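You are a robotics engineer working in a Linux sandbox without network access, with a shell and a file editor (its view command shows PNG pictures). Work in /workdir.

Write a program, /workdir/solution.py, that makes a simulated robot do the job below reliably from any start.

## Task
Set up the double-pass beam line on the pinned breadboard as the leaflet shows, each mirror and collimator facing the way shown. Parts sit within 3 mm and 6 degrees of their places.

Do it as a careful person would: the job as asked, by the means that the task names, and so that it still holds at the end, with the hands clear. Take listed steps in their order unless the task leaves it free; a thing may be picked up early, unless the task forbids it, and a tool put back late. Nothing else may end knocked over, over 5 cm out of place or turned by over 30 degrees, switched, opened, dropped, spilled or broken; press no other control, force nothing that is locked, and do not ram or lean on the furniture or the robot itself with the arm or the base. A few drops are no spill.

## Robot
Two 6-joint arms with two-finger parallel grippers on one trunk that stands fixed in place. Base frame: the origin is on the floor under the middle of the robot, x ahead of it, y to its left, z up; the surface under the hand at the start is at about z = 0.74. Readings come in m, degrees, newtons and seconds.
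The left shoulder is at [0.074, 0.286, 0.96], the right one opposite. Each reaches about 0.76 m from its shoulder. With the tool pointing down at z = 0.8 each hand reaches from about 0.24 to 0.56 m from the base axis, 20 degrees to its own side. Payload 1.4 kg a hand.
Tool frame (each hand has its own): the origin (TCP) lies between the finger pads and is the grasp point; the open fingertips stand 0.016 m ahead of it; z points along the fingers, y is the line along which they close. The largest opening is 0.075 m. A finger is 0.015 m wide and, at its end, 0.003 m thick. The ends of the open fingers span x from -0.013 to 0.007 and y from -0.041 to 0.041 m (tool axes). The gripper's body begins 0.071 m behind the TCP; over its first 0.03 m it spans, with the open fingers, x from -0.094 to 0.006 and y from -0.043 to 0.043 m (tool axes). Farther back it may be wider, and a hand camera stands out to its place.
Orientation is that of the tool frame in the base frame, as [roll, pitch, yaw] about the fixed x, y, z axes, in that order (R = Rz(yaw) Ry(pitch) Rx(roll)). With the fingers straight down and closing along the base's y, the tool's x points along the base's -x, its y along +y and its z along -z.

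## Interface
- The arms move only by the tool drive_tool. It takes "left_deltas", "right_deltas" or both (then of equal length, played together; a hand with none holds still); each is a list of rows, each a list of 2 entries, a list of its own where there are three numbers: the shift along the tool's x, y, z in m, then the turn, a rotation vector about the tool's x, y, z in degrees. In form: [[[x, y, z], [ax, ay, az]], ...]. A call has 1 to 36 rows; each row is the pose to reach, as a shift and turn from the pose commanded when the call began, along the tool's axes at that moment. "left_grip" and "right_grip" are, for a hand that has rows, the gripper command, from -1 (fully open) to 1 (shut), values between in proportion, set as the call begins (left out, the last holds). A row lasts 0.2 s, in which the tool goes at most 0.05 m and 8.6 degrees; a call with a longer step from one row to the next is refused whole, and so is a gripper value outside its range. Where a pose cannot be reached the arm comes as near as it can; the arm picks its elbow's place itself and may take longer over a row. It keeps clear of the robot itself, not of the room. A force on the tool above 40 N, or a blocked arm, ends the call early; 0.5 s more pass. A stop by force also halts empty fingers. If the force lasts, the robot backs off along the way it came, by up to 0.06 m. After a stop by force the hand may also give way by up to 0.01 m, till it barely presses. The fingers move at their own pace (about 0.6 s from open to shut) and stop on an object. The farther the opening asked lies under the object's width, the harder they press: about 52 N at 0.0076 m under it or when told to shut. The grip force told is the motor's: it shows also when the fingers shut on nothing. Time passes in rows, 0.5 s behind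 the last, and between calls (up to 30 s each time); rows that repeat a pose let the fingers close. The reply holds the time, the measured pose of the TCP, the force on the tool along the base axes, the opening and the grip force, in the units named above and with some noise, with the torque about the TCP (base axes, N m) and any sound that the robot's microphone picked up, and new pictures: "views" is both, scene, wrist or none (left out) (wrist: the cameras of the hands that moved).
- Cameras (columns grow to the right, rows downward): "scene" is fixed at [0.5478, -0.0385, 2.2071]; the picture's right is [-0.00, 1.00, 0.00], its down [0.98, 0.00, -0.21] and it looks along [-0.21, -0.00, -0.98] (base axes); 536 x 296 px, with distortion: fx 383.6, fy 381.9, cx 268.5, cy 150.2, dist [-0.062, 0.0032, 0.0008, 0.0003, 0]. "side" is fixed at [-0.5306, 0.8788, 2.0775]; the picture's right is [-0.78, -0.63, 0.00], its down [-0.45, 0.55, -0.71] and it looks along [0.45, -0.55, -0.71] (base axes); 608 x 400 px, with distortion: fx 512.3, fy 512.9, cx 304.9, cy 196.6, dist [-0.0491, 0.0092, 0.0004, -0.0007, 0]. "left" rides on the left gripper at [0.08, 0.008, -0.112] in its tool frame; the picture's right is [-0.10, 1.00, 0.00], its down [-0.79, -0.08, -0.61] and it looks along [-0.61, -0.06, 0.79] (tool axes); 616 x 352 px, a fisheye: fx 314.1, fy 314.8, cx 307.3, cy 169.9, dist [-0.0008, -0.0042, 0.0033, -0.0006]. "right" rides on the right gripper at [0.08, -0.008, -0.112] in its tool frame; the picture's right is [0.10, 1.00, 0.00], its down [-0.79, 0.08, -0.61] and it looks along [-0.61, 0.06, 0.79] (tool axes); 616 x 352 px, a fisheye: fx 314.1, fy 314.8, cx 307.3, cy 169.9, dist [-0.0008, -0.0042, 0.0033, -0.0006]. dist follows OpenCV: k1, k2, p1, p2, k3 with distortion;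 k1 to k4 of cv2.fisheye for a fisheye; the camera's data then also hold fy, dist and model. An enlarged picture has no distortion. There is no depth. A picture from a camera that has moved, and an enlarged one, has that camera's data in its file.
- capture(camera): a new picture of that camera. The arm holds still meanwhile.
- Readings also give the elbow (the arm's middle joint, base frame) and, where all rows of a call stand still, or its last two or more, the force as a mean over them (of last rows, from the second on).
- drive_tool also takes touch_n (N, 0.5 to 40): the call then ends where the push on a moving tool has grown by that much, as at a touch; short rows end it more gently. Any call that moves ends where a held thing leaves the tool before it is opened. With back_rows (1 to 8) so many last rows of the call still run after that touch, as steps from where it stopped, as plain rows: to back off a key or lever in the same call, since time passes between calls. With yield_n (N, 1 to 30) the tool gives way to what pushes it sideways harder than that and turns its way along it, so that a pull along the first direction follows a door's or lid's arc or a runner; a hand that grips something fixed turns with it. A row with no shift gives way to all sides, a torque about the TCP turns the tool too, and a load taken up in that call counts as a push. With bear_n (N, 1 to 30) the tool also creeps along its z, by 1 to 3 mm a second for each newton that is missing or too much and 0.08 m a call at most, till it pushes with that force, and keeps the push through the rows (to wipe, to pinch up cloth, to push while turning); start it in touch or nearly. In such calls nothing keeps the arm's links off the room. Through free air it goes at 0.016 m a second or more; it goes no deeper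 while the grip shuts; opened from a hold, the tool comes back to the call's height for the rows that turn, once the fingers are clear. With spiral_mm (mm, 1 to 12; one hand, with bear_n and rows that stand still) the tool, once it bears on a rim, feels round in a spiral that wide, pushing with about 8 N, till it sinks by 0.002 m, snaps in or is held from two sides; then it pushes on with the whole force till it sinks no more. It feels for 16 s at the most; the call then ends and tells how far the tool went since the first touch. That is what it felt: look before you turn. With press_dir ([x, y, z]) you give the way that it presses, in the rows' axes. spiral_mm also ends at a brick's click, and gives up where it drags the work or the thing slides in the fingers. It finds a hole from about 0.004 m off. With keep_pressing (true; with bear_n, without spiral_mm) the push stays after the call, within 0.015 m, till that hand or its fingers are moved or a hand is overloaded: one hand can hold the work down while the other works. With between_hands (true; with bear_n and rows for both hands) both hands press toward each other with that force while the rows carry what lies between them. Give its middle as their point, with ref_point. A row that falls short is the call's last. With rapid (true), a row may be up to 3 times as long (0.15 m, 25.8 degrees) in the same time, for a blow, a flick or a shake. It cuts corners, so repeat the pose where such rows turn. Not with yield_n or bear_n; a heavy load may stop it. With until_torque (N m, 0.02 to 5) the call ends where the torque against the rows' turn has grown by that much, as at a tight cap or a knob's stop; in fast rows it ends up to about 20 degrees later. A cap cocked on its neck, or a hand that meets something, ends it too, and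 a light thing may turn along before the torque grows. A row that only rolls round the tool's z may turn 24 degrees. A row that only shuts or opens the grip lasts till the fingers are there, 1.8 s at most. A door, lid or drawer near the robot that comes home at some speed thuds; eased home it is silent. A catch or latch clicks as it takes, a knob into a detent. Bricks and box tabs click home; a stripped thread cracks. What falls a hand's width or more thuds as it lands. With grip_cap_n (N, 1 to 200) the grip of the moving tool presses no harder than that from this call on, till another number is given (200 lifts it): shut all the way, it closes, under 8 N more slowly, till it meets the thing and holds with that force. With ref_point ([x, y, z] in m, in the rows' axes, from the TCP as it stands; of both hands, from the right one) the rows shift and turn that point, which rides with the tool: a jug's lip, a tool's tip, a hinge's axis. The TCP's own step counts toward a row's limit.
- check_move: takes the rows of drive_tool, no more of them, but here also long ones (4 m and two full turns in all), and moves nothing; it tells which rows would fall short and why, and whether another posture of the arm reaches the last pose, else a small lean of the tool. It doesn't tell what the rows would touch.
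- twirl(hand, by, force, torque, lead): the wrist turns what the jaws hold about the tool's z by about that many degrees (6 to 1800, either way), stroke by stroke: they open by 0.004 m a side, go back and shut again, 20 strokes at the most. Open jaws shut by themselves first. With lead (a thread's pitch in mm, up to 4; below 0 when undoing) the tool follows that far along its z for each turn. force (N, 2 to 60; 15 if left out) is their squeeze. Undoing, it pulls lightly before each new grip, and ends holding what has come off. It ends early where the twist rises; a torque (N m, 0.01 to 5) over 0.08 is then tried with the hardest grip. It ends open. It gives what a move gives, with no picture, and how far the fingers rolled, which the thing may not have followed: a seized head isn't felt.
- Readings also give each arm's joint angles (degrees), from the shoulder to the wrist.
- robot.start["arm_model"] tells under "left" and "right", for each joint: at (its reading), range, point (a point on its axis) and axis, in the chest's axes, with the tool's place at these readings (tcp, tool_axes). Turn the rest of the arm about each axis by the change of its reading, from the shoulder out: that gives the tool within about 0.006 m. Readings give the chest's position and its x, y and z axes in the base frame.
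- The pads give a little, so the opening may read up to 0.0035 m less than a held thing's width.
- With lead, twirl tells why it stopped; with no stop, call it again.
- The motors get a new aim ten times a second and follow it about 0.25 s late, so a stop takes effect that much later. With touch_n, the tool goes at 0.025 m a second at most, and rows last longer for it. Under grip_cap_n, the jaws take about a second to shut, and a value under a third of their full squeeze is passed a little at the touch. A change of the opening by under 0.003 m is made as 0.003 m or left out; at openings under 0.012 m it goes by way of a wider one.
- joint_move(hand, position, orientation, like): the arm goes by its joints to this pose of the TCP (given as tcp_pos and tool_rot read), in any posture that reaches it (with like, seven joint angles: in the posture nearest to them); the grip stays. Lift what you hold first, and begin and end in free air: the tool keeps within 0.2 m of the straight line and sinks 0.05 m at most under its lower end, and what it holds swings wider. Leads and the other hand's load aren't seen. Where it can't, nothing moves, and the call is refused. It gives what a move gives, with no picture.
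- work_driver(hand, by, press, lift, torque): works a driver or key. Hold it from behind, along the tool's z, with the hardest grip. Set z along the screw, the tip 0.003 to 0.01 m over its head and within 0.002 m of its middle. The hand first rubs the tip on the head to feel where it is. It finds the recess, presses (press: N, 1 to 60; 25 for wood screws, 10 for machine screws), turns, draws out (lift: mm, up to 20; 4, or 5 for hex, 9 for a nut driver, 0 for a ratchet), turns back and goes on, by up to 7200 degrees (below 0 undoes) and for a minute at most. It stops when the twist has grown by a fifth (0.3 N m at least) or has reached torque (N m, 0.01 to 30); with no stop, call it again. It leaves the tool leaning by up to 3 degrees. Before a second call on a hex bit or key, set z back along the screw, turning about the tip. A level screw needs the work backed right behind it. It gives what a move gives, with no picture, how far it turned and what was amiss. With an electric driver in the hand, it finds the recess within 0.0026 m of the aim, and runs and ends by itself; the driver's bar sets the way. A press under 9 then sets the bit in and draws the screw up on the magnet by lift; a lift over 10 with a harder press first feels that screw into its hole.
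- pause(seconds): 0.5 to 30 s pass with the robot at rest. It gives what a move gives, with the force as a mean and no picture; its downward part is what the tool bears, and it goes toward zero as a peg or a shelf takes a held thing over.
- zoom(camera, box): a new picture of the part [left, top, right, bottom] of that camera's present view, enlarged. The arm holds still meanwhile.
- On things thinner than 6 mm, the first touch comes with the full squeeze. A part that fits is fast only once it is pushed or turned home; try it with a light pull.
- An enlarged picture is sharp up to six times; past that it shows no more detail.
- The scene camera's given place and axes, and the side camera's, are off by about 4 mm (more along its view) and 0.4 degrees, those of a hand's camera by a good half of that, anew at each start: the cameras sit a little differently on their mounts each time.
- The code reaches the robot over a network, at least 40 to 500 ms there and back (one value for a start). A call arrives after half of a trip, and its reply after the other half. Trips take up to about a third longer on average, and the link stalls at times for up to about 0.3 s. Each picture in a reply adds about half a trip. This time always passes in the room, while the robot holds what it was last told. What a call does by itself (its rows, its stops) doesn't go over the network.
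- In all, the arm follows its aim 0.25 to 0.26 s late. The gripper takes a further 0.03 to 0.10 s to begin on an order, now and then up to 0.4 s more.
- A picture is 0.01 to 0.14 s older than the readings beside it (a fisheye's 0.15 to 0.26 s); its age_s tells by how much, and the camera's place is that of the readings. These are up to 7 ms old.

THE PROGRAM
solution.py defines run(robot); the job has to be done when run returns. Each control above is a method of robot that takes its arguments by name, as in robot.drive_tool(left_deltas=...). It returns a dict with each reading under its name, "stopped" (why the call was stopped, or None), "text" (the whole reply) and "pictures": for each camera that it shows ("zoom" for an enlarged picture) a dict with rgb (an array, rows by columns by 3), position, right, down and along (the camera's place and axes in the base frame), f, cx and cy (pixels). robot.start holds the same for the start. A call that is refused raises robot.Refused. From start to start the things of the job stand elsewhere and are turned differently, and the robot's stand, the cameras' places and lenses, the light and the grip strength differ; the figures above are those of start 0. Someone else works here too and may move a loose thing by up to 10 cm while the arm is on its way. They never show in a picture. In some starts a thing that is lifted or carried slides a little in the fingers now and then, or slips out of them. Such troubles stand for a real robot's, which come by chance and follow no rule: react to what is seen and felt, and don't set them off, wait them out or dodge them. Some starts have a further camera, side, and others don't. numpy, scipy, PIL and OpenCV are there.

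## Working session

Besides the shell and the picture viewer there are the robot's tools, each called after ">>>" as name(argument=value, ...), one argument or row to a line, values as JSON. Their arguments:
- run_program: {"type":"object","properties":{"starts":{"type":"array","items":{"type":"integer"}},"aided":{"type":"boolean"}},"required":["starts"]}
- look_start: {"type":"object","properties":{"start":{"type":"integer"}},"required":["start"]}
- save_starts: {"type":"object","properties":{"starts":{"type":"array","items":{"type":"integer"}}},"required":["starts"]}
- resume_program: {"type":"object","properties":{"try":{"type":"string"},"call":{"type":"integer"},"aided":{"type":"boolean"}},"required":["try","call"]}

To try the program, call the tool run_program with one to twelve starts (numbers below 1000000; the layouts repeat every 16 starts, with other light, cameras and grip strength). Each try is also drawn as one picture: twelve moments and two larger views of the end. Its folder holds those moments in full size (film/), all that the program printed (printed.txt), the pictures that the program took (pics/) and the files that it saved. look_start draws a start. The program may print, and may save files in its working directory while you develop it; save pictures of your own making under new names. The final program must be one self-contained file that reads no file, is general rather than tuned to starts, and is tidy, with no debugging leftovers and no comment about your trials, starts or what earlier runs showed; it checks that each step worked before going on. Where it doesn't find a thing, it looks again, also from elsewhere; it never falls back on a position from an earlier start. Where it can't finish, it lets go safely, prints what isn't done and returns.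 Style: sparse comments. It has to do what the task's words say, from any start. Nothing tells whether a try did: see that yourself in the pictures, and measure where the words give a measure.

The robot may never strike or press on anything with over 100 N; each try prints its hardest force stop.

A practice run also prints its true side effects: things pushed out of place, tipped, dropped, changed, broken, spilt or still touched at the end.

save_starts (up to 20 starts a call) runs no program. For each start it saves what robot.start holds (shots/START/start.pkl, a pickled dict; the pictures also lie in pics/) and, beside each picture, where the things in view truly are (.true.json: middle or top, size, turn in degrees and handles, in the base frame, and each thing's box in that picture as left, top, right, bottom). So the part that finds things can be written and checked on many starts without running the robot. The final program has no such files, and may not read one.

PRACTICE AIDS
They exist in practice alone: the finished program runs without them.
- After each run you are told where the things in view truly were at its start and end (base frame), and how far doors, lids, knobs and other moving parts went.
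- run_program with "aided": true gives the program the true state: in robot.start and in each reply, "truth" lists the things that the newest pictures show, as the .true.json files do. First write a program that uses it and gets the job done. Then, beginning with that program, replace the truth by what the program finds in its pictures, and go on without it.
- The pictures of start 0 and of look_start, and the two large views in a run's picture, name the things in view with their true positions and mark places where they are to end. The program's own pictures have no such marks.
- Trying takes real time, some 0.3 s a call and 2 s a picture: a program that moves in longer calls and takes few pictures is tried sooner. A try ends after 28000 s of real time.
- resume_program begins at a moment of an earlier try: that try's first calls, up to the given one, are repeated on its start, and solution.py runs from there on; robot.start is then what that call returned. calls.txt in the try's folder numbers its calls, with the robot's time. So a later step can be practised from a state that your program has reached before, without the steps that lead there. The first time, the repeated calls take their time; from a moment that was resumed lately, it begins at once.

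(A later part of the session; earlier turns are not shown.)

```bash
cd /workdir; cat src/p4a*.py src/p4b*.py
```

```text
# ---------------------------------------------------------------- seeing

class View:
    def __init__(self, picture, camera, hand):
        self.rgb, self.f, self.middle = picture['rgb'], picture['f'], np.array([picture['cx'], picture['cy']])
        self.camera, self.hand = camera, hand
        self.size = np.array(self.rgb.shape[1::-1])
        self.image = cv2.GaussianBlur(np.sqrt(self.rgb.astype(np.float32) / 255 + 0.02), (0, 0), 0.8)
        self.grain = 1.3 * np.percentile(norm(self.image[::4, 2::4][:, :99] - self.image[::4, ::4][:, :99]), 30) / 2

    @property
    def eye(self):
        return self.camera[:3, 3]

    @cached_property
    def white(self):
        """The bench's colour."""
        colours = self.rgb[::4, ::4].reshape(-1, 3).astype(np.float32)
        light = colours.min(1)
        low, high = np.percentile(light, (65, 90))
        return np.median(colours[(light >= low) & (light <= high)], 0) + 1

    def move(self, T):
        self.camera, self.hand = T @ self.camera, [(body, T @ at, margin) for body, at, margin in self.hand]

    def bare(self):
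        """The same view, with nothing taken to be hidden by the robot."""
        view = copy(self)
        view.hand = []
        return view

    def pixels(self, P):
        C = apply(inv(self.camera), P)
        return self.middle + self.f * C[..., :2] / np.maximum(C[..., 2:], 1)

    def on_level(self, u, z):
        """The points at height z that show at these pixels."""
        ray = np.insert((u - self.middle) / self.f, 2, 1, -1) @ self.camera[:3, :3].T
        return self.eye + ray * (z - self.eye[2]) / np.minimum(ray[..., 2:], -0.05)

    def scale(self, point):
        return self.f / max(apply(inv(self.camera), point)[2], 30)

    def shows(self, P, covers=(), border=5):
        u = self.pixels(P)
        inside = ((u > border) & (u < self.size - 1 - border)).all(1)
        inside[inside] = ~hidden(P[inside], self.eye, list(covers) + self.hand)
        return inside

    def sample(self, u, image=None):
        u = np.asarray(u, np.float32)
        return cv2.remap(self.image if image is None else image, u[..., 0], u[..., 1], cv2.INTER_LINEAR,
                         borderMode=cv2.BORDER_REPLICATE)

    def edges_of(self, body, T, covers=()):
        P, D, kind = body.seen_edges(apply(inv(T), self.eye))
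        keep = self.shows(apply(T, P), covers)
        return P[keep], D[keep], kind[keep]

    def edge_offsets(self, T, edges, reach):
        """How far the picture's edges lie from a body's, how clear they are, and the slopes by its pose."""
        P, D, kind = edges
        u = self.pixels(apply(T, P))
        along = unit(self.pixels(apply(T, P + 0.1 * D)) - u)
        across = np.c_[-along[:, 1], along[:, 0]]
        reach = int(np.ceil(reach)) + 1
        line = u[:, None] + np.arange(-reach - 4, reach + 5)[:, None] * across[:, None]
        lanes = np.array([self.sample(line + k * along[:, None]) for k in (-2, 0, 2)])
        profile = lanes.mean(0)
        step = norm(profile[:, 5:-3] - profile[:, 3:-5]) / 2
        red = profile[..., 0]
        if reach > 9:
            red = np.where(kind[:, None] == Body.RED_LINE, red - profile[..., 1], red)
        ridge = np.maximum(red[:, 4:-4] - np.maximum(red[:, :-8], red[:, 8:]), 0) + 0.3 * (
            red[:, 4:-4] - (red[:, 3:-5] + red[:, 5:-3]) / 2)
        response = np.where(kind[:, None] >= Body.LINE, np.where(ridge > 0.015, ridge / 2.5, 0), step)
        inner, offsets = response[:, 1:-1], np.arange(1 - reach, reach)
        merit = (np.minimum(inner, 0.03) + 0.15 * inner) * np.exp(-(offsets / reach) ** 2)
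        merit *= (inner >= response[:, :-2]) & (inner >= response[:, 2:]) & (inner > self.grain)
        rows, best = np.arange(len(u)), merit.argmax(1)
        low, peak, high = (response[rows, best + k] for k in range(3))
        offset = offsets[best] + np.clip(0.5 * (low - high) / np.minimum(low - 2 * peak + high, -1e-9), -0.5, 0.5)
        askew = norm(lanes[2, rows, best + 5] - lanes[0, rows, best + 5]) / 4
        weight = np.clip((peak - 1.5 * askew - self.grain) / 0.02, 0, 1) * (merit[rows, best] > 0)
        seen = inv(self.camera) @ T
        C = apply(seen, P)
        slope = np.c_[across, -(across * C[:, :2]).sum(1) / C[:, 2]] * (self.f / C[:, 2:]) @ seen[:3, :3]
        return offset, weight, np.c_[slope, np.cross(P, slope) * RAD]


class Fit:
    """The pose of a body that best explains the edges in a view."""

    def __init__(self, view, body, start, doubt, reaches, covers=(), expected=None):
        self.T, self.score, self.count, self.cov = start, 0.0, 0, doubt
        expected, prior = start if expected is None else expected, inv(doubt)
        for k, reach in enumerate(reaches):
            if k % 3 == 0:
                edges = view.edges_of(body, self.T, covers)
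            fine = ((edges[2] == Body.LINE) & (reach > 9)) | ((edges[2] == Body.CREASE) & (reach > 6))
            used = [column[~fine] for column in edges]
            if len(used[0]) < 12:
                self.score = 0.0
                return
            offset, weight, J = view.edge_offsets(self.T, used, reach)
            trust = np.where(used[2] == Body.CREASE, 0.4, 1.0)
            x, strayed = np.zeros(6), untwist(inv(expected) @ self.T)
            for _ in range(4):
                w = trust * weight / (1 + ((offset - J @ x) / max(0.6, 0.3 * reach)) ** 2) ** 2 / max(1, reach / 2) ** 2
                information = J.T @ (J * w[:, None])
                x = np.linalg.solve(information + prior, J.T @ (w * offset) - prior @ strayed)
            self.T = self.T @ twist(x)
            self.cov = inv(information + np.eye(6) * 1e-4)
            self.support = np.sqrt(weight) * np.exp(-0.5 * ((offset - J @ x) / 1.1) ** 2)
            self.score, self.count, self.edges = np.average(self.support, weights=trust), len(offset), used


def narrowing(reach):
    reaches = [2, 2]
    while reaches[0] < reach:
        reaches.insert(0, reaches[0] * 1.4)
    return reaches


def board_guesses(view, span):
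    """Poses within span of the origin where a dark plate with red lines shows."""
    cell, half = 3.0, np.array([105, 219])
    axes = [np.arange(-n, n + 1) * cell for n in ((half + span) // cell).astype(int)]
    P = np.stack([*np.meshgrid(*axes, indexing='ij'), np.zeros((len(axes[0]), len(axes[1])))], -1)
    valid = view.shows(P.reshape(-1, 3)).reshape(P.shape[:2])
    colour = view.sample(view.pixels(P))
    dark = np.clip((0.8 - colour.mean(2) / np.percentile(view.image, 80)) / 0.08, -1, 1) * valid
    redness = view.image[..., 0] - view.image[..., 1]
    redness = cv2.dilate(cv2.morphologyEx(redness, cv2.MORPH_TOPHAT, np.ones((7, 7))), np.ones((5, 5)))
    red = np.clip(view.sample(view.pixels(P), redness) / 0.05 - 0.4, 0, 1) * (dark > 0)
    x, y = np.meshgrid(*[np.arange(-n, n + 1) * cell for n in half // cell], indexing='ij')
    found = []
    for yaw in range(-12, 13, 3) if span > 100 else (-3, 0, 3):
        u, v, _ = np.moveaxis(apply(turn('z', -yaw), np.stack([x, y, 0 * x], -1)), -1, 0)
        outside = np.maximum(abs(u) - 79, abs(v) - 194)
        plate = np.where(outside < 0, 0.4 + 0.6 * (outside > -20), -1.0 * (outside < 20))
        beam = sum(np.exp(-(np.maximum(abs(u - (a[0] + b[0]) / 2) - abs(a[0] - b[0]) / 2, 0) ** 2 + np.maximum(
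            abs(v - (a[1] + b[1]) / 2) - abs(a[1] - b[1]) / 2, 0) ** 2) / 50) for a, b in BEAM)
        match = sum(cv2.matchTemplate(a.astype(np.float32), b.astype(np.float32), cv2.TM_CCORR)
                    for a, b in ((dark, plate), (red, 6 * beam)))
        i, j = np.unravel_index(match.argmax(), match.shape)
        centre = (np.array([i, j]) - (np.array(match.shape) - 1) / 2) * cell
        found.append((match[i, j], shift(*centre) @ turn('z', yaw)))
    return [T for _, T in sorted(found, key=lambda f: -f[0])[:2]]


def fit_board(view, doubt, covers=(), clarity=0.45):
    """The board's fit in a view, or None."""
    def attempt(start, reach):
        fit = Fit(view, BOARD, start, doubt, narrowing(reach * view.scale(start[:3, 3])), covers)
        if not fit.score:
            return []
        _, directions, kinds = fit.edges
        lines = [fit.support[(kinds == Body.LINE) & (abs(directions[:, k]) > 0.9)] for k in (0, 1)]
        return [fit] if all(len(line) > 8 and line.mean() > clarity for line in lines) else []

    sure = np.sqrt(doubt.diagonal()[:3].sum())
    fits = attempt(np.eye(4), 2 * sure + 2) if sure < 6 else []
    if not fits or fits[0].score < 0.75:
        for start, reach in product(board_guesses(view, 50), (6, 14)):
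            fits += attempt(start, reach)
    return max(fits, key=lambda fit: fit.score, default=None)


class Overhead:
    """The fixed camera above the bench."""

    def __init__(self, robot, arms):
        self.robot, self.arms, self.lens = robot, arms, robot.start['pictures']['scene']
        self.stand = arms[0].stand

    def look(self, point, width):
        """An enlarged picture of a square of the bench."""
        C = apply(inv(self.stand @ picture_pose(self.lens)), point)
        shape = np.array(self.lens['rgb'].shape[1::-1])
        size = (shape * min(width * self.lens['f'] / C[2] / shape[1], 1)).astype(int)
        centre = (self.lens['cx'], self.lens['cy']) + self.lens['f'] * C[:2] / C[2]
        corner = np.clip(centre - size / 2, 0, shape - size).round().astype(int)
        picture = self.robot.zoom(camera='scene', box=[*corner.tolist(), *(corner + size).tolist()])['pictures']['zoom']
        return View(picture, self.stand @ picture_pose(picture), [c for arm in self.arms for c in arm.covers(12)])


# ---------------------------------------------------------------- finding things

def paint_maps(colours):
    """How well colours, relative to the bench's, match each paint."""
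    hue, saturation, value = np.moveaxis(cv2.cvtColor(np.float32(colours), cv2.COLOR_RGB2HSV), -1, 0)
    warm = np.clip((saturation - 0.09) / 0.1, 0, 1) * np.clip((value - 0.35) / 0.15, 0, 1)
    cool = np.clip((saturation - 0.25) / 0.12, 0, 1)
    maps = [(cool if 90 < h < 330 else warm) * np.clip((22 - abs((hue - h + 180) % 360 - 180)) / 10, 0, 1)
            for h in HUES.values()]
    dull = np.clip((0.55 - saturation) / 0.2, 0, 1)
    return np.array(maps + [dull * np.clip((0.78 - value) / 0.25, 0, 1), dull * np.clip((value - 0.25) / 0.2, 0, 1)])


def gradients(image):
    gx, gy = (cv2.Sobel(image, -1, *order, scale=0.125) for order in ((1, 0), (0, 1)))
    xx, yy, xy = (gx * gx).sum(2), (gy * gy).sum(2), (gx * gy).sum(2)
    return np.sqrt(xx + yy), np.arctan2(2 * xy, xx - yy) / 2


def level_doubt(T, *sigmas):
    """A covariance given along the world's axes, in those of the pose."""
    R = np.kron(np.eye(2), T[:3, :3])
    return R.T @ spread(*sigmas) @ R


class Sighting:
    """A part fitted to a view, judged by its edges and paints; facing judges the edges that tell front from back."""

    def __init__(self, view, name, start, doubt, reach, covers=(), kind=None):
        kind, scale = kind or KINDS[name], view.scale(start[:3, 3])
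        self.fit = fit = Fit(view, kind.body, start, doubt, narrowing(reach * scale), covers)
        self.name, self.T, self.score, self.facing = name, fit.T, 0.0, 0.0
        eye = apply(inv(fit.T), view.eye)
        P, paints = kind.seen_spots(eye)
        shown = view.shows(apply(fit.T, P), covers)
        self.hidden = shown.sum() < max(0.25 * len(P), 4)
        if fit.score and shown.sum() > 3:
            P, paints = apply(fit.T, P[shown]), paints[shown]
            match = paint_maps(view.sample(view.pixels(P)[None], view.rgb) / view.white)[paints, 0, range(len(P))]
            paint = min((match[paints == k].sum() + 2) / ((paints == k).sum() + 3) for k in set(paints))
            places, _, sorts = fit.edges
            weights = np.where(sorts == Body.CREASE, 0.4, 1) * np.where(places[:, 2] > 8.5, 1, 0.4)
            share = fit.count / len(kind.body.seen_edges(eye)[0])
            self.score = np.average(fit.support, weights=weights) * min(paint / 0.35, 1) * min(share / 0.35, 1)
            telling = kind.reversed_edges.query(places)[0] > 1
            self.facing = (fit.support[telling].sum() + 3) / (telling.sum() + 10)


def likelier(expected, other, lead=0.03):
    return other if other.score > expected.score + lead else expected


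def recognise(view, point, stances, covers=(), span=22):
    """The best sightings of parts whose middle is near the point; stances tells for each name how it may stand."""
    n, scale, centre = span + 48, view.scale(point), view.pixels(point)
    steps = np.arange(-n, n + 0.1, 0.5) * scale
    grid = centre + np.stack(np.meshgrid(steps, steps), -1)
    patch = view.sample(grid, cv2.GaussianBlur(view.image, (0, 0), max(0.2 * scale, 0.3)))
    strength, angle = gradients(patch)
    strength = np.clip((strength - 1.5 * np.percentile(strength, 30)) / 0.012, 0, 1)
    clues = [cv2.dilate(strength * np.cos(angle - k * np.pi / 8) ** 8, np.ones((5, 5)))[::2, ::2] for k in range(8)]
    clues = np.vstack([clues, paint_maps(view.sample(grid[::2, ::2], view.rgb) / view.white)]) - 0.4
    behind = view.on_level(grid[::6, ::6], TABLE)
    shown = view.shows(behind.reshape(-1, 3), covers).reshape(behind.shape[:2])
    clues *= cv2.resize(np.float32(shown), clues.shape[1:])
    windows = np.lib.stride_tricks.sliding_window_view(np.float32(clues), (2 * span + 1,) * 2, axis=(1, 2))
    found = []
    for name, poses in stances.items():
        kind, matches = KINDS[name], []
        for T in poses:
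            middle = apply(T, kind.body.centre)
            T = shift(*(view.on_level(centre, middle[2]) - middle)) @ T
            eye = apply(inv(T), view.eye)
            P, D, _ = (column[::2] for column in kind.body.seen_edges(eye))
            along = view.pixels(apply(T, P + D)) - view.pixels(apply(T, P))
            Q, paints = kind.seen_spots(eye)
            maps = np.r_[(np.round(np.arctan2(along[:, 0], -along[:, 1]) * 8 / np.pi) % 8).astype(int), paints + 8]
            weights = np.r_[norm(along) / scale, np.where(paints == PAINTS.index('metal'), 0.15, 0.8)]
            u = np.clip((view.pixels(apply(T, np.vstack([P, Q]))) - centre) / scale + 48, 0, 96).round().astype(int)
            merit = np.tensordot(np.float32(weights), windows[maps, u[:, 1], u[:, 0]], 1) / weights.sum() ** 0.5
            row, column = np.unravel_index(merit.argmax(), merit.shape)
            moved = view.on_level(centre + (np.array([column, row]) - span) * scale, middle[2])
            matches.append((merit.max(), name, shift(*(moved - apply(T, kind.body.centre))) @ T))
        kept = []
        for match in sorted(matches, key=lambda m: -m[0]):
            if len(kept) < 3 and all(norm(untwist(inv(other[2]) @ match[2])[3:]) > 30 for other in kept):
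                kept.append(match)
        found += kept
    found.sort(key=lambda m: -m[0])
    sightings = []
    for merit, name, T in found[:6]:
        slack = (3, 4, 4) if on_board(point, 20) or T[2, 2] < 0.9 else (1, 0.5, 0.5)
        if merit > 0.65 * found[0][0] > 0:
            sightings.append(Sighting(view, name, T, level_doubt(T, 3, 3, *slack, 8), 2.5, covers))
    sightings = [s for s in sightings if norm(apply(s.T, KINDS[s.name].body.centre) - point) < 3 * span]
    strength *= cv2.resize(np.float32(shown), strength.shape) > 0.9
    for sighting in sightings:
        body, (inside, drawn) = KINDS[sighting.name].body, np.zeros((2, *strength.shape), np.uint8)
        corners, edges = (((view.pixels(apply(sighting.T, P)) - centre) / scale + n) * 2
                          for P in (body.corners, body.seen_edges(apply(inv(sighting.T), view.eye))[0]))
        cv2.fillConvexPoly(inside, cv2.convexHull(np.int32(corners)), 1)
        drawn[tuple(np.int32(edges.round().clip(0, len(drawn) - 1)).T[::-1])] = 1
        near = cv2.dilate(inside, np.ones((21, 21))) * strength ** 2
        sighting.explained = (near * (cv2.distanceTransform(1 - drawn, cv2.DIST_L2, 3) < 3.5)).sum() / (near.sum() + 50)
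    return sorted(sightings, key=lambda s: -s.score * s.explained ** 0.5)


class Clutter:
    """Where a view shows something on the bench or the board that is not accounted for."""

    def __init__(self, view, covers):
        x, y = np.meshgrid(np.arange(-250, 300, 1.5), np.arange(-358, 400, 1.5), indexing='ij')
        P = np.stack([x, y, 0 * x + TABLE / 2], -1)
        plan = cv2.medianBlur(view.sample(view.pixels(P)), 5)
        edges = cv2.dilate(np.clip(gradients(plan)[0] / 0.015 - 0.6, 0, 1), np.ones((2, 2)))[::2, ::2]
        self.view, self.points, plan = view, P[::2, ::2], plan[::2, ::2]
        outside = np.maximum(abs(x) - 79, abs(y) - 194)[::2, ::2]
        shown = view.shows(self.points.reshape(-1, 3), covers).reshape(outside.shape)
        board = shown & (outside < -7)
        self.busy = edges * (shown & (outside > 9))
        if board.any():
            self.busy[board] = np.clip(norm(plan[board] - np.median(plan[board], 0)) / 0.1 - 1, 0, 1)
        self.open = view.shows(self.points.reshape(-1, 3), border=25 * view.scale((0, 0, 0))).reshape(outside.shape)
        self.explain(covers)

    def explain(self, covers):
        busy = self.busy > 0
        self.busy[busy] *= self.view.shows(self.points[busy], [(body, T, 6) for body, T, _ in covers])

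    def spots(self, least):
        """Yields the middles of what is left, the plainest first."""
        while True:
            density = cv2.GaussianBlur(self.busy, (0, 0), 4.5, borderType=cv2.BORDER_CONSTANT)
            density *= (density >= cv2.dilate(density, np.ones((5, 5)))) & self.open
            if density.max() < least:
                return
            point = self.points[np.unravel_index(density.argmax(), density.shape)]
            self.open &= norm(self.points - point) > 15
            yield self.view.on_level(self.view.pixels(point), TABLE + 15)


def locate_leaflet(view):
    """The pose of the middle of the leaflet's lower edge, from its dark pictures on the white sheet; or None."""
    y, height = (a.ravel() for a in np.meshgrid(np.arange(-204.0, 205, 8), np.arange(6.0, 125, 7)))
    depth = np.max([[cv2.pointPolygonTest(np.float32(outline), p, True) for p in zip(y, height)]
                    for outline in LEAFLET_PICTURES], 0)
    weights = np.where(depth > 0, -1 / (depth > 0).sum(), 1 / (depth <= 0).sum())
    P = apply(turn('y', LEAFLET_SLOPE), np.c_[0 * y, y, height])
    light = cv2.GaussianBlur(view.image.mean(2), (0, 0), 2 * view.scale((200, 0, 50)))
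    best = np.array([200.0, 0, 0])
    for span, step in (((72, 240, 21), (8, 12, 3)), ((10, 15, 4), (2, 3, 1))):
        offsets = np.array(list(product(*[np.arange(-a, a + 1, b) for a, b in zip(span, step)])))
        poses = turn('z', best[2] + offsets[:, 2])
        poses[:, :3, 3] = (best + offsets) * (1, 1, 0) + (0, 0, TABLE)
        contrast = np.concatenate([view.sample(view.pixels(apply_each(some, P)), light) @ weights
                                   for some in np.array_split(poses, 20)])
        best = best + offsets[contrast.argmax()]
    return poses[contrast.argmax()] if contrast.max() > 0.12 else None
```

```bash
cd /workdir; cat src/p5*.py src/p6*.py
```

```text
# ---------------------------------------------------------------- planning

CRUISE, HOPELESS = 75.0, 20.0
BOWS = sorted((np.array([0, -a, b, c, 0, 0]) for a in (0, 3, 7, 12, 20, 30) for b in (-12, -5, 0, 8, 20)
               for c in (-10, 0, 12)), key=norm)
ORDER = [range(len(FAR_ROW)), range(len(FAR_ROW), PINNED), range(PINNED, len(STATIONS))]


class Carry(namedtuple('Carry', 'cost arm part grasp width goal station skew', defaults=(None, 0))):
    """With a skew, the fingers come down askew and turn the part as they close."""

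    @property
    def target(self):
        return turned(self.part.T, self.skew) @ self.grasp


def cheapest(*carries):
    return min(filter(None, carries), key=lambda carry: carry.cost, default=None)


class Bench:
    """What is known to stand where, and which moves that leaves free."""

    def __init__(self, arms):
        self.arms, self.parts, self.rack, self.mistakes = arms, [], {}, []
        self.leaflet = (leaflet_stand(600), shift(150, 0, TABLE))

    def seated(self, station):
        return next((part for part in self.parts if part.station == station), None)

    def undone(self):
        return [station for k, station in enumerate(STATIONS) if not self.seated(k)]

    def add(self, part, least):
        """Notes a part if it was seen clearly enough, and more clearly than one too many of its kind."""
        if part.score < least:
            return False
        if part.name not in self.missing():
            rival = min((other for other in self.parts if other.name == part.name), key=lambda other: other.score)
            if rival.score > part.score or rival.station is not None:
                return False
            self.parts.remove(rival)
        for other in self.mistaken(part):
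            part.carries, part.failures = other.carries, other.failures
        self.parts.append(part)
        self.note_slot(part)
        return True

    def strike_off(self, part):
        self.parts.remove(part)
        self.mistakes.append(part)

    def mistaken(self, part):
        """The parts of this kind that were struck off at this place."""
        return [other for other in self.mistakes if part.name == other.name and norm(part.middle - other.middle) < 12]

    def note_slot(self, part):
        if part.with_slot and not on_board(part.middle):
            self.rack[part.name] = shift(*part.T[:2, 3], RACK_FLOOR) @ turn('z', 90)

    def missing(self):
        names = [name for name, _ in STATIONS]
        for part in self.parts:
            names.remove(part.name)
        return sorted(set(names))

    def stances(self, name, point, tipped):
        """How a part may stand or lie near a point."""
        kind, level = KINDS[name], shift(z=2 if on_board(point, 5) else ground(point))
        if name in HOLDER_OF:
            poses = [shift(z=8 if on_board(point) else RACK_FLOOR) @ turn('z', -90)]
        else:
            poses = list(level @ turn('z', np.arange(0, 180 if kind.twofold else 360, 12)))
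        if tipped:
            poses += [T for rest in kind.rests for T in level @ turn('z', np.arange(0, 360, 12)) @ rest]
        return poses

    def bodies(self, *skipped):
        return [(part.kind.body, part.T) for part in self.parts if part not in skipped] + [
            (RACK_POSTS, T) for T in self.rack.values()]

    def covers(self, *skipped):
        return [(body, T, 1.5) for body, T in self.bodies(*skipped)]

    def gap(self, arm, angles, points):
        """How far points of the tool stay from the furniture and the robot's trunk at these joint angles."""
        P, (stand, where) = apply_each(arm.tool(angles), points), self.leaflet
        gaps = [FIXTURES.distance(P), stand.distance(apply(inv(where), P)) - 5,
                TRUNK.distance(apply_each(forward(arm.side, angles), points))]
        return np.min(gaps, 0).min(-1)

    def hover(self, T, load=NOTHING):
        """How far to rise from a tool pose before moving sideways."""
        return max(CRUISE - apply(T, np.vstack([hand_points(40), load]))[:, 2].min(), 20)

    def spare(self, arm, part, where, grasp, width, skew=0, slack=0):
        """How much wider than the part the hand can open at a grasp; 0 if it does not fit there."""
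        T = turned(where, skew) @ grasp
        q, room = arm.solve(T)
        top = arm.above(q, self.hover(T) + 15)
        if min(room, arm.room(top)) < 3 - slack:
            return 0
        others = [apply(at, body.skin) for body, at in self.bodies(part) if norm(at[:3, 3] - T[:3, 3]) < 220]
        clouds = [(apply(inv(T), np.vstack(others + [NOTHING])), 3.5),
                  (apply(inv(T) @ where, part.kind.body.skin), 1.5)]
        down = -300 * T[2, :3]
        for spare in (32, 24) if skew else (16, 12, 8):
            opening = round(width + spare)
            hand = hand_bodies(opening) + [(CAMERA, np.eye(4))]
            gap = self.gap(arm, np.array([q, top]), hand_points(opening)).min()
            if opening <= 75 and gap > 0.5 - slack and not any(
                    body.blocks(P - at[:3, 3], P - at[:3, 3] + down, margin - slack).any()
                    for body, at in hand for P, margin in clouds):
                return spare
        return 0

    def tightness(self, arm, part, where, grasp, width, skew=0):
        """A cost for little room round the fingers, and for a hand camera that looks from behind the deck."""
        spare = self.spare(arm, part, where, grasp, width, skew)
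        blind = hidden(where[None, :3, 3], (where @ grasp @ arm.eye)[:3, 3] + (0, 0, 50), [arm.deck])[0]
        return max(16 - spare, 0) ** 2 / 80 + 3 * blind if spare else np.inf

    def strain(self, arm, poses):
        """A cost for working at tool poses; infinite out of reach."""
        q, room = arm.solve(poses)
        lean, outward = np.arcsin(-poses[..., 2, 0]) / RAD, 180 - q[..., 1:4].sum(-1)
        cost = ((lean - 10) / 40) ** 2 + 3 * np.maximum(1 - room / 28, 0) ** 2 + np.maximum(outward - 40, 0) / 8
        lowest = (poses[..., 2, :3] @ hand_points(14).T).min(-1) + poses[..., 2, 3]
        return np.where((room > 6) & (poses[..., 2, 2] < -0.45) & (lowest > TABLE - 2), cost, np.inf)

    def usable(self, part, rest, places, skew=0, leaning=False):
        """The grasps for a rest that suit one of these places, each as its cost, the arm and its number."""
        grasps, widths, prices = part.kind.grasps(rest)
        found = []
        for arm, k in product(self.arms, range(len(grasps))):
            poses = np.array(places) @ (part.kind.release(0, grasps[k]) if leaning else np.eye(4))
            strains, cost = self.strain(arm, turned(poses, skew) @ grasps[k]), HOPELESS
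            for i in np.argsort(strains)[:40]:
                if strains[i] < cost:
                    cost = min(cost, strains[i] + self.tightness(arm, part, poses[i], grasps[k], widths[k], skew))
            if cost < HOPELESS:
                found.append((cost + prices[k] + part.dislike(arm, grasps[k]), arm, k))
        return found

    def taken(self, part, station):
        """Whether another loose part is in the way at a station."""
        P = apply(STATIONS[station][1], part.kind.body.skin)
        return any(other.kind.body.distance(apply(inv(other.T), P)).min() < 2
                   for other in self.parts if other is not part and other.station is None)

    def direct(self, part, station):
        """The best carry straight to the station, or None."""
        if part.rest or self.taken(part, station):
            return None
        grasps, widths, prices = part.grasps
        best = None
        for arm, goal in product(self.arms, self.goals(station)):
            costs = prices + 0.5 * self.strain(arm, part.T @ grasps) + self.strain(arm, goal @ grasps)
            for k in np.argsort(costs)[:20]:
                cost, limit = costs[k] + part.dislike(arm, grasps[k]), best.cost if best else np.inf
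                for where in (part.T, goal):
                    if cost < limit:
                        cost += self.tightness(arm, part, where, grasps[k], widths[k])
                if cost < limit:
                    best = Carry(cost, arm, part, grasps[k], widths[k], goal, station)
        return best

    def free_spots(self, part, rest=0):
        """Poses on the open bench or, for a frame, in empty slots, with a cost for each."""
        spots = np.array(list(product(range(-200, 131, 15), range(-310, 341, 15), [TABLE])), float)
        gap = np.minimum(np.maximum(abs(spots[:, 0]) - 79, abs(spots[:, 1]) - 194),
                         self.leaflet[0].distance(apply(inv(self.leaflet[1]), spots)) - 30)
        for body, T in self.bodies(part):
            gap = np.minimum(gap, norm((spots - apply(T, body.centre))[:, :2]) - (45 if body is RACK_POSTS else 25))
        order = np.argsort(-gap)
        spots = thin_out(np.c_[spots, gap][order][gap[order] > 42] * (1, 1, 0, 1e-3), 55)
        ways = turn('z', np.arange(0, 180 if part.kind.twofold and not rest else 360, 22.5)) @ part.kind.rests[rest]
        found = [(shift(x, y, TABLE) @ T, max(65 - gap * 1e3, 0) / 40) for x, y, _, gap in spots for T in ways]
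        if part.name in HOLDER_OF and not rest:
            frames = [other.T[:3, 3] for other in self.parts if other.name in HOLDER_OF]
            found = [(T, cost + 5) for T, cost in found] + [
                (T @ turn('z', yaw), 0) for _, T in self.slots() for yaw in (0, 180)
                if norm(np.array(frames) - T[:3, 3]).min() > 15]
        return np.reshape([T for T, _ in found], (-1, 4, 4)), np.array([cost for _, cost in found])

    def slots(self):
        """What can take a frame, and where the frame then stands."""
        return [(part, part.T @ shift(z=8)) for k in HOLDER_OF.values() if (part := self.seated(k))]

    def onward(self, part, station, rest, spots):
        """Lower bounds of the cost of going on from spots, and a function for the true one.
        An upright part goes on to its station, one that lies to where it can be stood up."""
        grasps, widths, _ = part.kind.grasps(rest)
        places = self.free_spots(part)[0] if rest else self.goals(station)
        ways = [(cost + self.strain(arm, spots @ grasps[k]), arm, k)
                for cost, arm, k in self.usable(part, rest, places, leaning=rest > 0)]
        worst = np.inf if rest else HOPELESS

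        def true_cost(i):
            best = worst
            for costs, arm, k in sorted(ways, key=lambda way: way[0][i]):
                if costs[i] < best:
                    best = min(best, costs[i] + self.tightness(arm, part, spots[i], grasps[k], widths[k]))
            return best

        return np.min([np.full(len(spots), worst)] + [costs for costs, *_ in ways], 0), true_cost

    def relay(self, part, station, rest, picks):
        """The best carry by one of these picks to a free spot, where the part is left in that rest; or None."""
        spots, crowding = self.free_spots(part, rest)
        if not picks or not len(spots):
            return None
        grasps, widths, _ = part.grasps
        bounds, true_cost = self.onward(part, station, rest, spots)
        way = norm(spots[:, :2, 3] - part.T[:2, 3]) + norm(spots[:, :2, 3] - STATIONS[station][1][:2, 3])
        goals = {k: spots @ part.kind.release(rest, grasps[k]) if part.rest else spots for _, _, k, _ in picks}
        totals = np.array([0.5 * (cost + self.strain(arm, goals[k] @ grasps[k])) for cost, arm, k, _ in picks])
        totals += bounds + crowding + way / 600 + 3 * (1 + part.carries) * bool(rest)
        checked = set()
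        while np.isfinite(totals.min()) and len(checked) < 1500:
            n, i = np.unravel_index(totals.argmin(), totals.shape)
            _, arm, k, skew = picks[n]
            if i not in checked:
                totals[:, i] += true_cost(i) - bounds[i]
                checked.add(i)
            elif (n, i) not in checked:
                totals[n, i] += self.tightness(arm, part, goals[k][i], grasps[k], widths[k])
                checked.add((n, i))
            else:
                return Carry(totals[n, i], arm, part, grasps[k], widths[k], goals[k][i], None, skew)

    def detour(self, part, station):
        """The first of two or more carries, or None. A part that lies may have to be laid another way first."""
        for skews in ((0,), (15, -15), (30, -30)):
            picks = [(*pick, skew) for skew in skews for pick in self.usable(part, part.rest, [part.T], skew)]
            for rests in ({0, part.rest}, range(1, len(part.kind.rests) if part.rest else 0)):
                if best := cheapest(*(self.relay(part, station, rest, picks) for rest in rests)):
                    return best

    def walled_in(self, part):
        """Whether the part would be hard to get at with the board filled."""
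        ghosts = [Part(*STATIONS[k]) for k in range(PINNED) if not self.seated(k)]
        self.parts += ghosts
        costs = [cost for cost, *_ in self.usable(part, part.rest, [part.T])]
        del self.parts[len(self.parts) - len(ghosts):]
        return min(costs, default=np.inf) > 3.7

    def next_carry(self):
        """First come parts behind the board or loose on it; then the far row, the near row and the frames."""
        loose = [part for part in self.parts if part.station is None and part.carries < 10]
        wanted = [[(part, k) for k in group for part in loose if part.name == STATIONS[k][0] and not self.seated(k)
                   and (k < PINNED or self.seated(HOLDER_OF[part.name]))] for group in ORDER]
        for part, station in dict(wanted[0] + wanted[1]).items():
            if part.middle[0] > 60 and not part.carries and self.walled_in(part):
                if carry := self.detour(part, station):
                    return carry
        astray = [(part, k) for pairs in wanted for part, k in pairs if on_board(part.middle)]
        for pairs in [astray] + wanted:
            carries = [self.direct(*pair) for pair in pairs]
            best = cheapest(*carries)
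            if pairs and pairs is wanted[-1]:
                hardest = max(range(len(pairs)), key=lambda k: carries[k].cost if carries[k] else np.inf)
                best = carries[hardest] or self.detour(*pairs[hardest]) or best
            if best and best.cost > 4 and best.station is not None:
                other = self.detour(best.part, best.station)
                return other if other and other.cost + 1 + best.part.carries < best.cost else best
            if best := best or next(filter(None, (self.detour(*pair) for pair in pairs)), None):
                return best

    def goals(self, station):
        name, T = STATIONS[station]
        return [T, T @ turn('z', 180)] if KINDS[name].twofold else [T]


# ---------------------------------------------------------------- the job

class Job:
    def __init__(self, robot):
        self.arms = [Arm(robot, name, shift(-500, 0, -752)) for name in ('right', 'left')]
        self.overhead, self.bench = Overhead(robot, self.arms), Bench(self.arms)
        self.active = None

    @staticmethod
    def rest_angles(arm):
        return backward(arm.side, shift(160, 570 * arm.side, 1000) @ tool_down(70 * arm.side))[0]

    def find_board(self):
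        for arm in self.arms:
            arm.jump(self.rest_angles(arm))
        first, doubt = self.overhead.stand, spread(15, 15, 7, 0.4, 0.4, 3)
        guesses = board_guesses(self.overhead.look((0, 0, 0), 950), 220)
        for clarity, width, guess in product((0.4, 0.2, 0), (320, 280, 400), guesses):
            self.overhead.stand = inv(guess) @ first
            fit = fit_board(self.overhead.look((0, 0, 0), width), doubt, clarity=clarity)
            if fit and fit.score > 0.45:
                self.overhead.stand = inv(fit.T) @ self.overhead.stand
                board = inv(self.overhead.stand)
                for arm in self.arms:
                    arm.stand = inv(shift(*board[:2, 3], 752) @ turn('z', heading(board)))
                return
        raise Trouble('the breadboard was not found')

    def find_leaflet(self):
        for look in (lambda: self.look_at((200, 0, 60), 440, 350), lambda: self.overhead.look((220, 0, 60), 560)):
            if (view := look()) and (T := locate_leaflet(view)) is not None:
                self.bench.leaflet = (leaflet_stand(215), T)
                return
            self.park()

    def clutters(self):
        """Yields what shows from above and is not accounted for, a piece of the bench at a time."""
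        self.park()
        for tile in product((-130, 130), (-240, 20, 280), [0]):
            yield Clutter(self.overhead.look(tile, 460), self.bench.covers() + [(*self.bench.leaflet, 0)])

    def identify(self, view, point, names, close):
        """Notes and returns the part at a point, if it is one of these. A close view also tells a part that lies."""
        bench = self.bench
        stances = {name: bench.stances(name, point, close) for name in names}
        for found in recognise(view, point, stances, bench.covers())[:1]:
            part = Part(found.name, found.T, found.score)
            credible = found.explained > 0.3 and (close or not bench.mistaken(part))
            if credible and bench.add(part, 0.5 if part.rest else 0.44):
                return part

    def survey(self, *suspected):
        """Looks for all parts whose place is not known: from above, then with the hands' cameras."""
        bench = self.bench
        for clutter in self.clutters():
            for point in clutter.spots(0.25):
                names = bench.missing() + [part.name for part in bench.parts if part.score < 0.58]
                if names and not on_board(point) and self.identify(self.overhead.look(point, 190), point, names, False):
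                    clutter.explain(bench.covers())
        self.verify_all(0.52)
        if bench.missing():
            self.search([np.r_[point[:2], TABLE + 15] for point in suspected])

    def search(self, spots):
        """Takes close looks at these spots and at all that are not accounted for, the plainest first."""
        bench, clutters = self.bench, list(self.clutters())
        for least, yaw in ((0.65, 10), (0.65, -50), (0.42, 50), (0.27, -10)):
            for clutter in clutters:
                plain = list(clutter.spots(least))
                spots = [spot for spot in spots if all(norm(spot - other) > 30 for other in plain)]
                spots = plain + spots if least > 0.5 else spots + plain
            for spot in spots:
                if bench.missing() and (view := self.look_at(spot, 230, 280, yaw)):
                    if part := self.identify(view, spot, bench.missing(), True):
                        self.attempt(self.verify, part)

    def verify(self, part):
        """Looks at a loose part from other sides; it is struck off unless a look agrees with the one before."""
        for yaw in (-30, 30, 0):
            view = self.look_at(part.middle, 220, 280, yaw)
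            if view and (change := self.locate(view, part)) is not None and change < 6:
                return
        self.bench.strike_off(part)

    def verify_all(self, score):
        for part in list(self.bench.parts):
            if part in self.bench.parts and part.station is None and part.score < score:
                self.attempt(self.verify, part)

    def look_at(self, point, distance, size, yaw=0):
        """A picture of a point from whichever hand gets there, or None."""
        arms = self.arms[::-1] if point[1] > 0 else self.arms
        for further, arm, lean, more in product((0, 60, 120), arms, (0, 15, -15, 30, 45), (0, -30, 30)):
            q = self.viewpoint(arm, point, distance + further, yaw + more, lean)
            if q is not None:
                self.travel(arm, q, opening=0)
                return arm.look(size, point)

    def travel(self, arm, q, opening=None):
        """Goes to these joint angles, in a bow if the hand or its load would not stay clear otherwise."""
        if self.active not in (None, arm):
            self.park()
        self.active = arm
        points = np.vstack([hand_points(round(max(arm.opening, opening or 0))), arm.load_points])
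        path = np.array([arm.q] + arm.line(arm.q, q))
        swell = np.sin(np.pi * np.linspace(0, 1, len(path))) ** 2

        def margins(way):
            heights = apply_each(arm.tool(way), points)[..., 2].min(1)
            return np.c_[heights, self.bench.gap(arm, way, points), arm.room(way)]

        extra = min(len(path), 20) * swell[:, None] * (1, 0.5, 0)
        needed = np.minimum(margins(path[[0, -1]]).min(0), (CRUISE, 20, 10)) - 3 + extra
        best = None
        for bow in BOWS:
            way = path + swell[:, None] * bow
            lack = (needed - margins(way)).max()
            if not best or lack < best[0]:
                best = (lack, way)
            if lack <= 0:
                break
        arm.follow(best[1][1:], opening)

    def park(self):
        if self.active:
            self.travel(self.active, self.rest_angles(self.active))
        self.active = None

    def viewpoint(self, arm, target, distance, yaw, lean, roll=0):
        """Joint angles from which the target shows just ahead of the fingers, or None."""
        T = tool_down(yaw, lean, roll)
        ray = (T @ arm.eye)[:3, :3] @ unit(np.array([0, -0.25, 1]))
        T[:3, 3] = np.asarray(target) - distance * ray - (T @ arm.eye)[:3, 3]
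        q, room = arm.solve(T)
        height = apply(T, hand_points(0))[:, 2].min() - CRUISE
        return q if min(room, height, self.bench.gap(arm, q[None], hand_points(0))[0]) > 20 else None

    def sight_board(self, arm, view):
        """Corrects a view by the board's lines, which calibrate the arm too, or else by the parts on the board."""
        bench, doubt = self.bench, arm.board_doubt()
        seated = [part for part in bench.parts if part.station is not None]
        if fit := fit_board(view, doubt, bench.covers()):
            arm.learn(inv(view.camera) @ fit.T, fit.cov)
        elif seated:
            body = filled_board(tuple(part.station for part in seated))
            fit = Fit(view, body, np.eye(4), doubt, narrowing(3 * view.scale(view.on_level(view.middle, 0))),
                      bench.covers(*seated))
        if fit and fit.score > 0.45:
            view.move(inv(fit.T))
        return fit

    def calibrate(self, arm):
        """Looks at the board from many postures, first from afar."""
        rng = np.random.default_rng(0)
        options = []
        for _ in range(600):
            target = (rng.uniform(-20, 20), rng.uniform(-130, 130), 0)
            distance, yaw = rng.uniform(230, 370), rng.uniform(-100, 100)
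            q = self.viewpoint(arm, target, distance, yaw, rng.uniform(-20, 35), rng.uniform(-20, 20))
            if q is not None:
                options.append((q, distance - 2 * abs(yaw)))
        options = np.array([q for q, _ in sorted(options, key=lambda o: -o[1])])
        chosen = [0]
        for _ in range(24):
            self.travel(arm, options[chosen[-1]], opening=0)
            self.sight_board(arm, arm.look(280))
            if len(arm.sightings) >= 12:
                return
            gaps = norm((options[:, None] - options[chosen]) * (1.5, 1.5, 1, 1, 1.5, 0.6)).min(1)
            chosen.append(int(gaps[:max(len(options) * len(chosen) // 4, 1)].argmax()))
        raise Trouble(f'the {arm.name} arm does not see the breadboard well enough')
```

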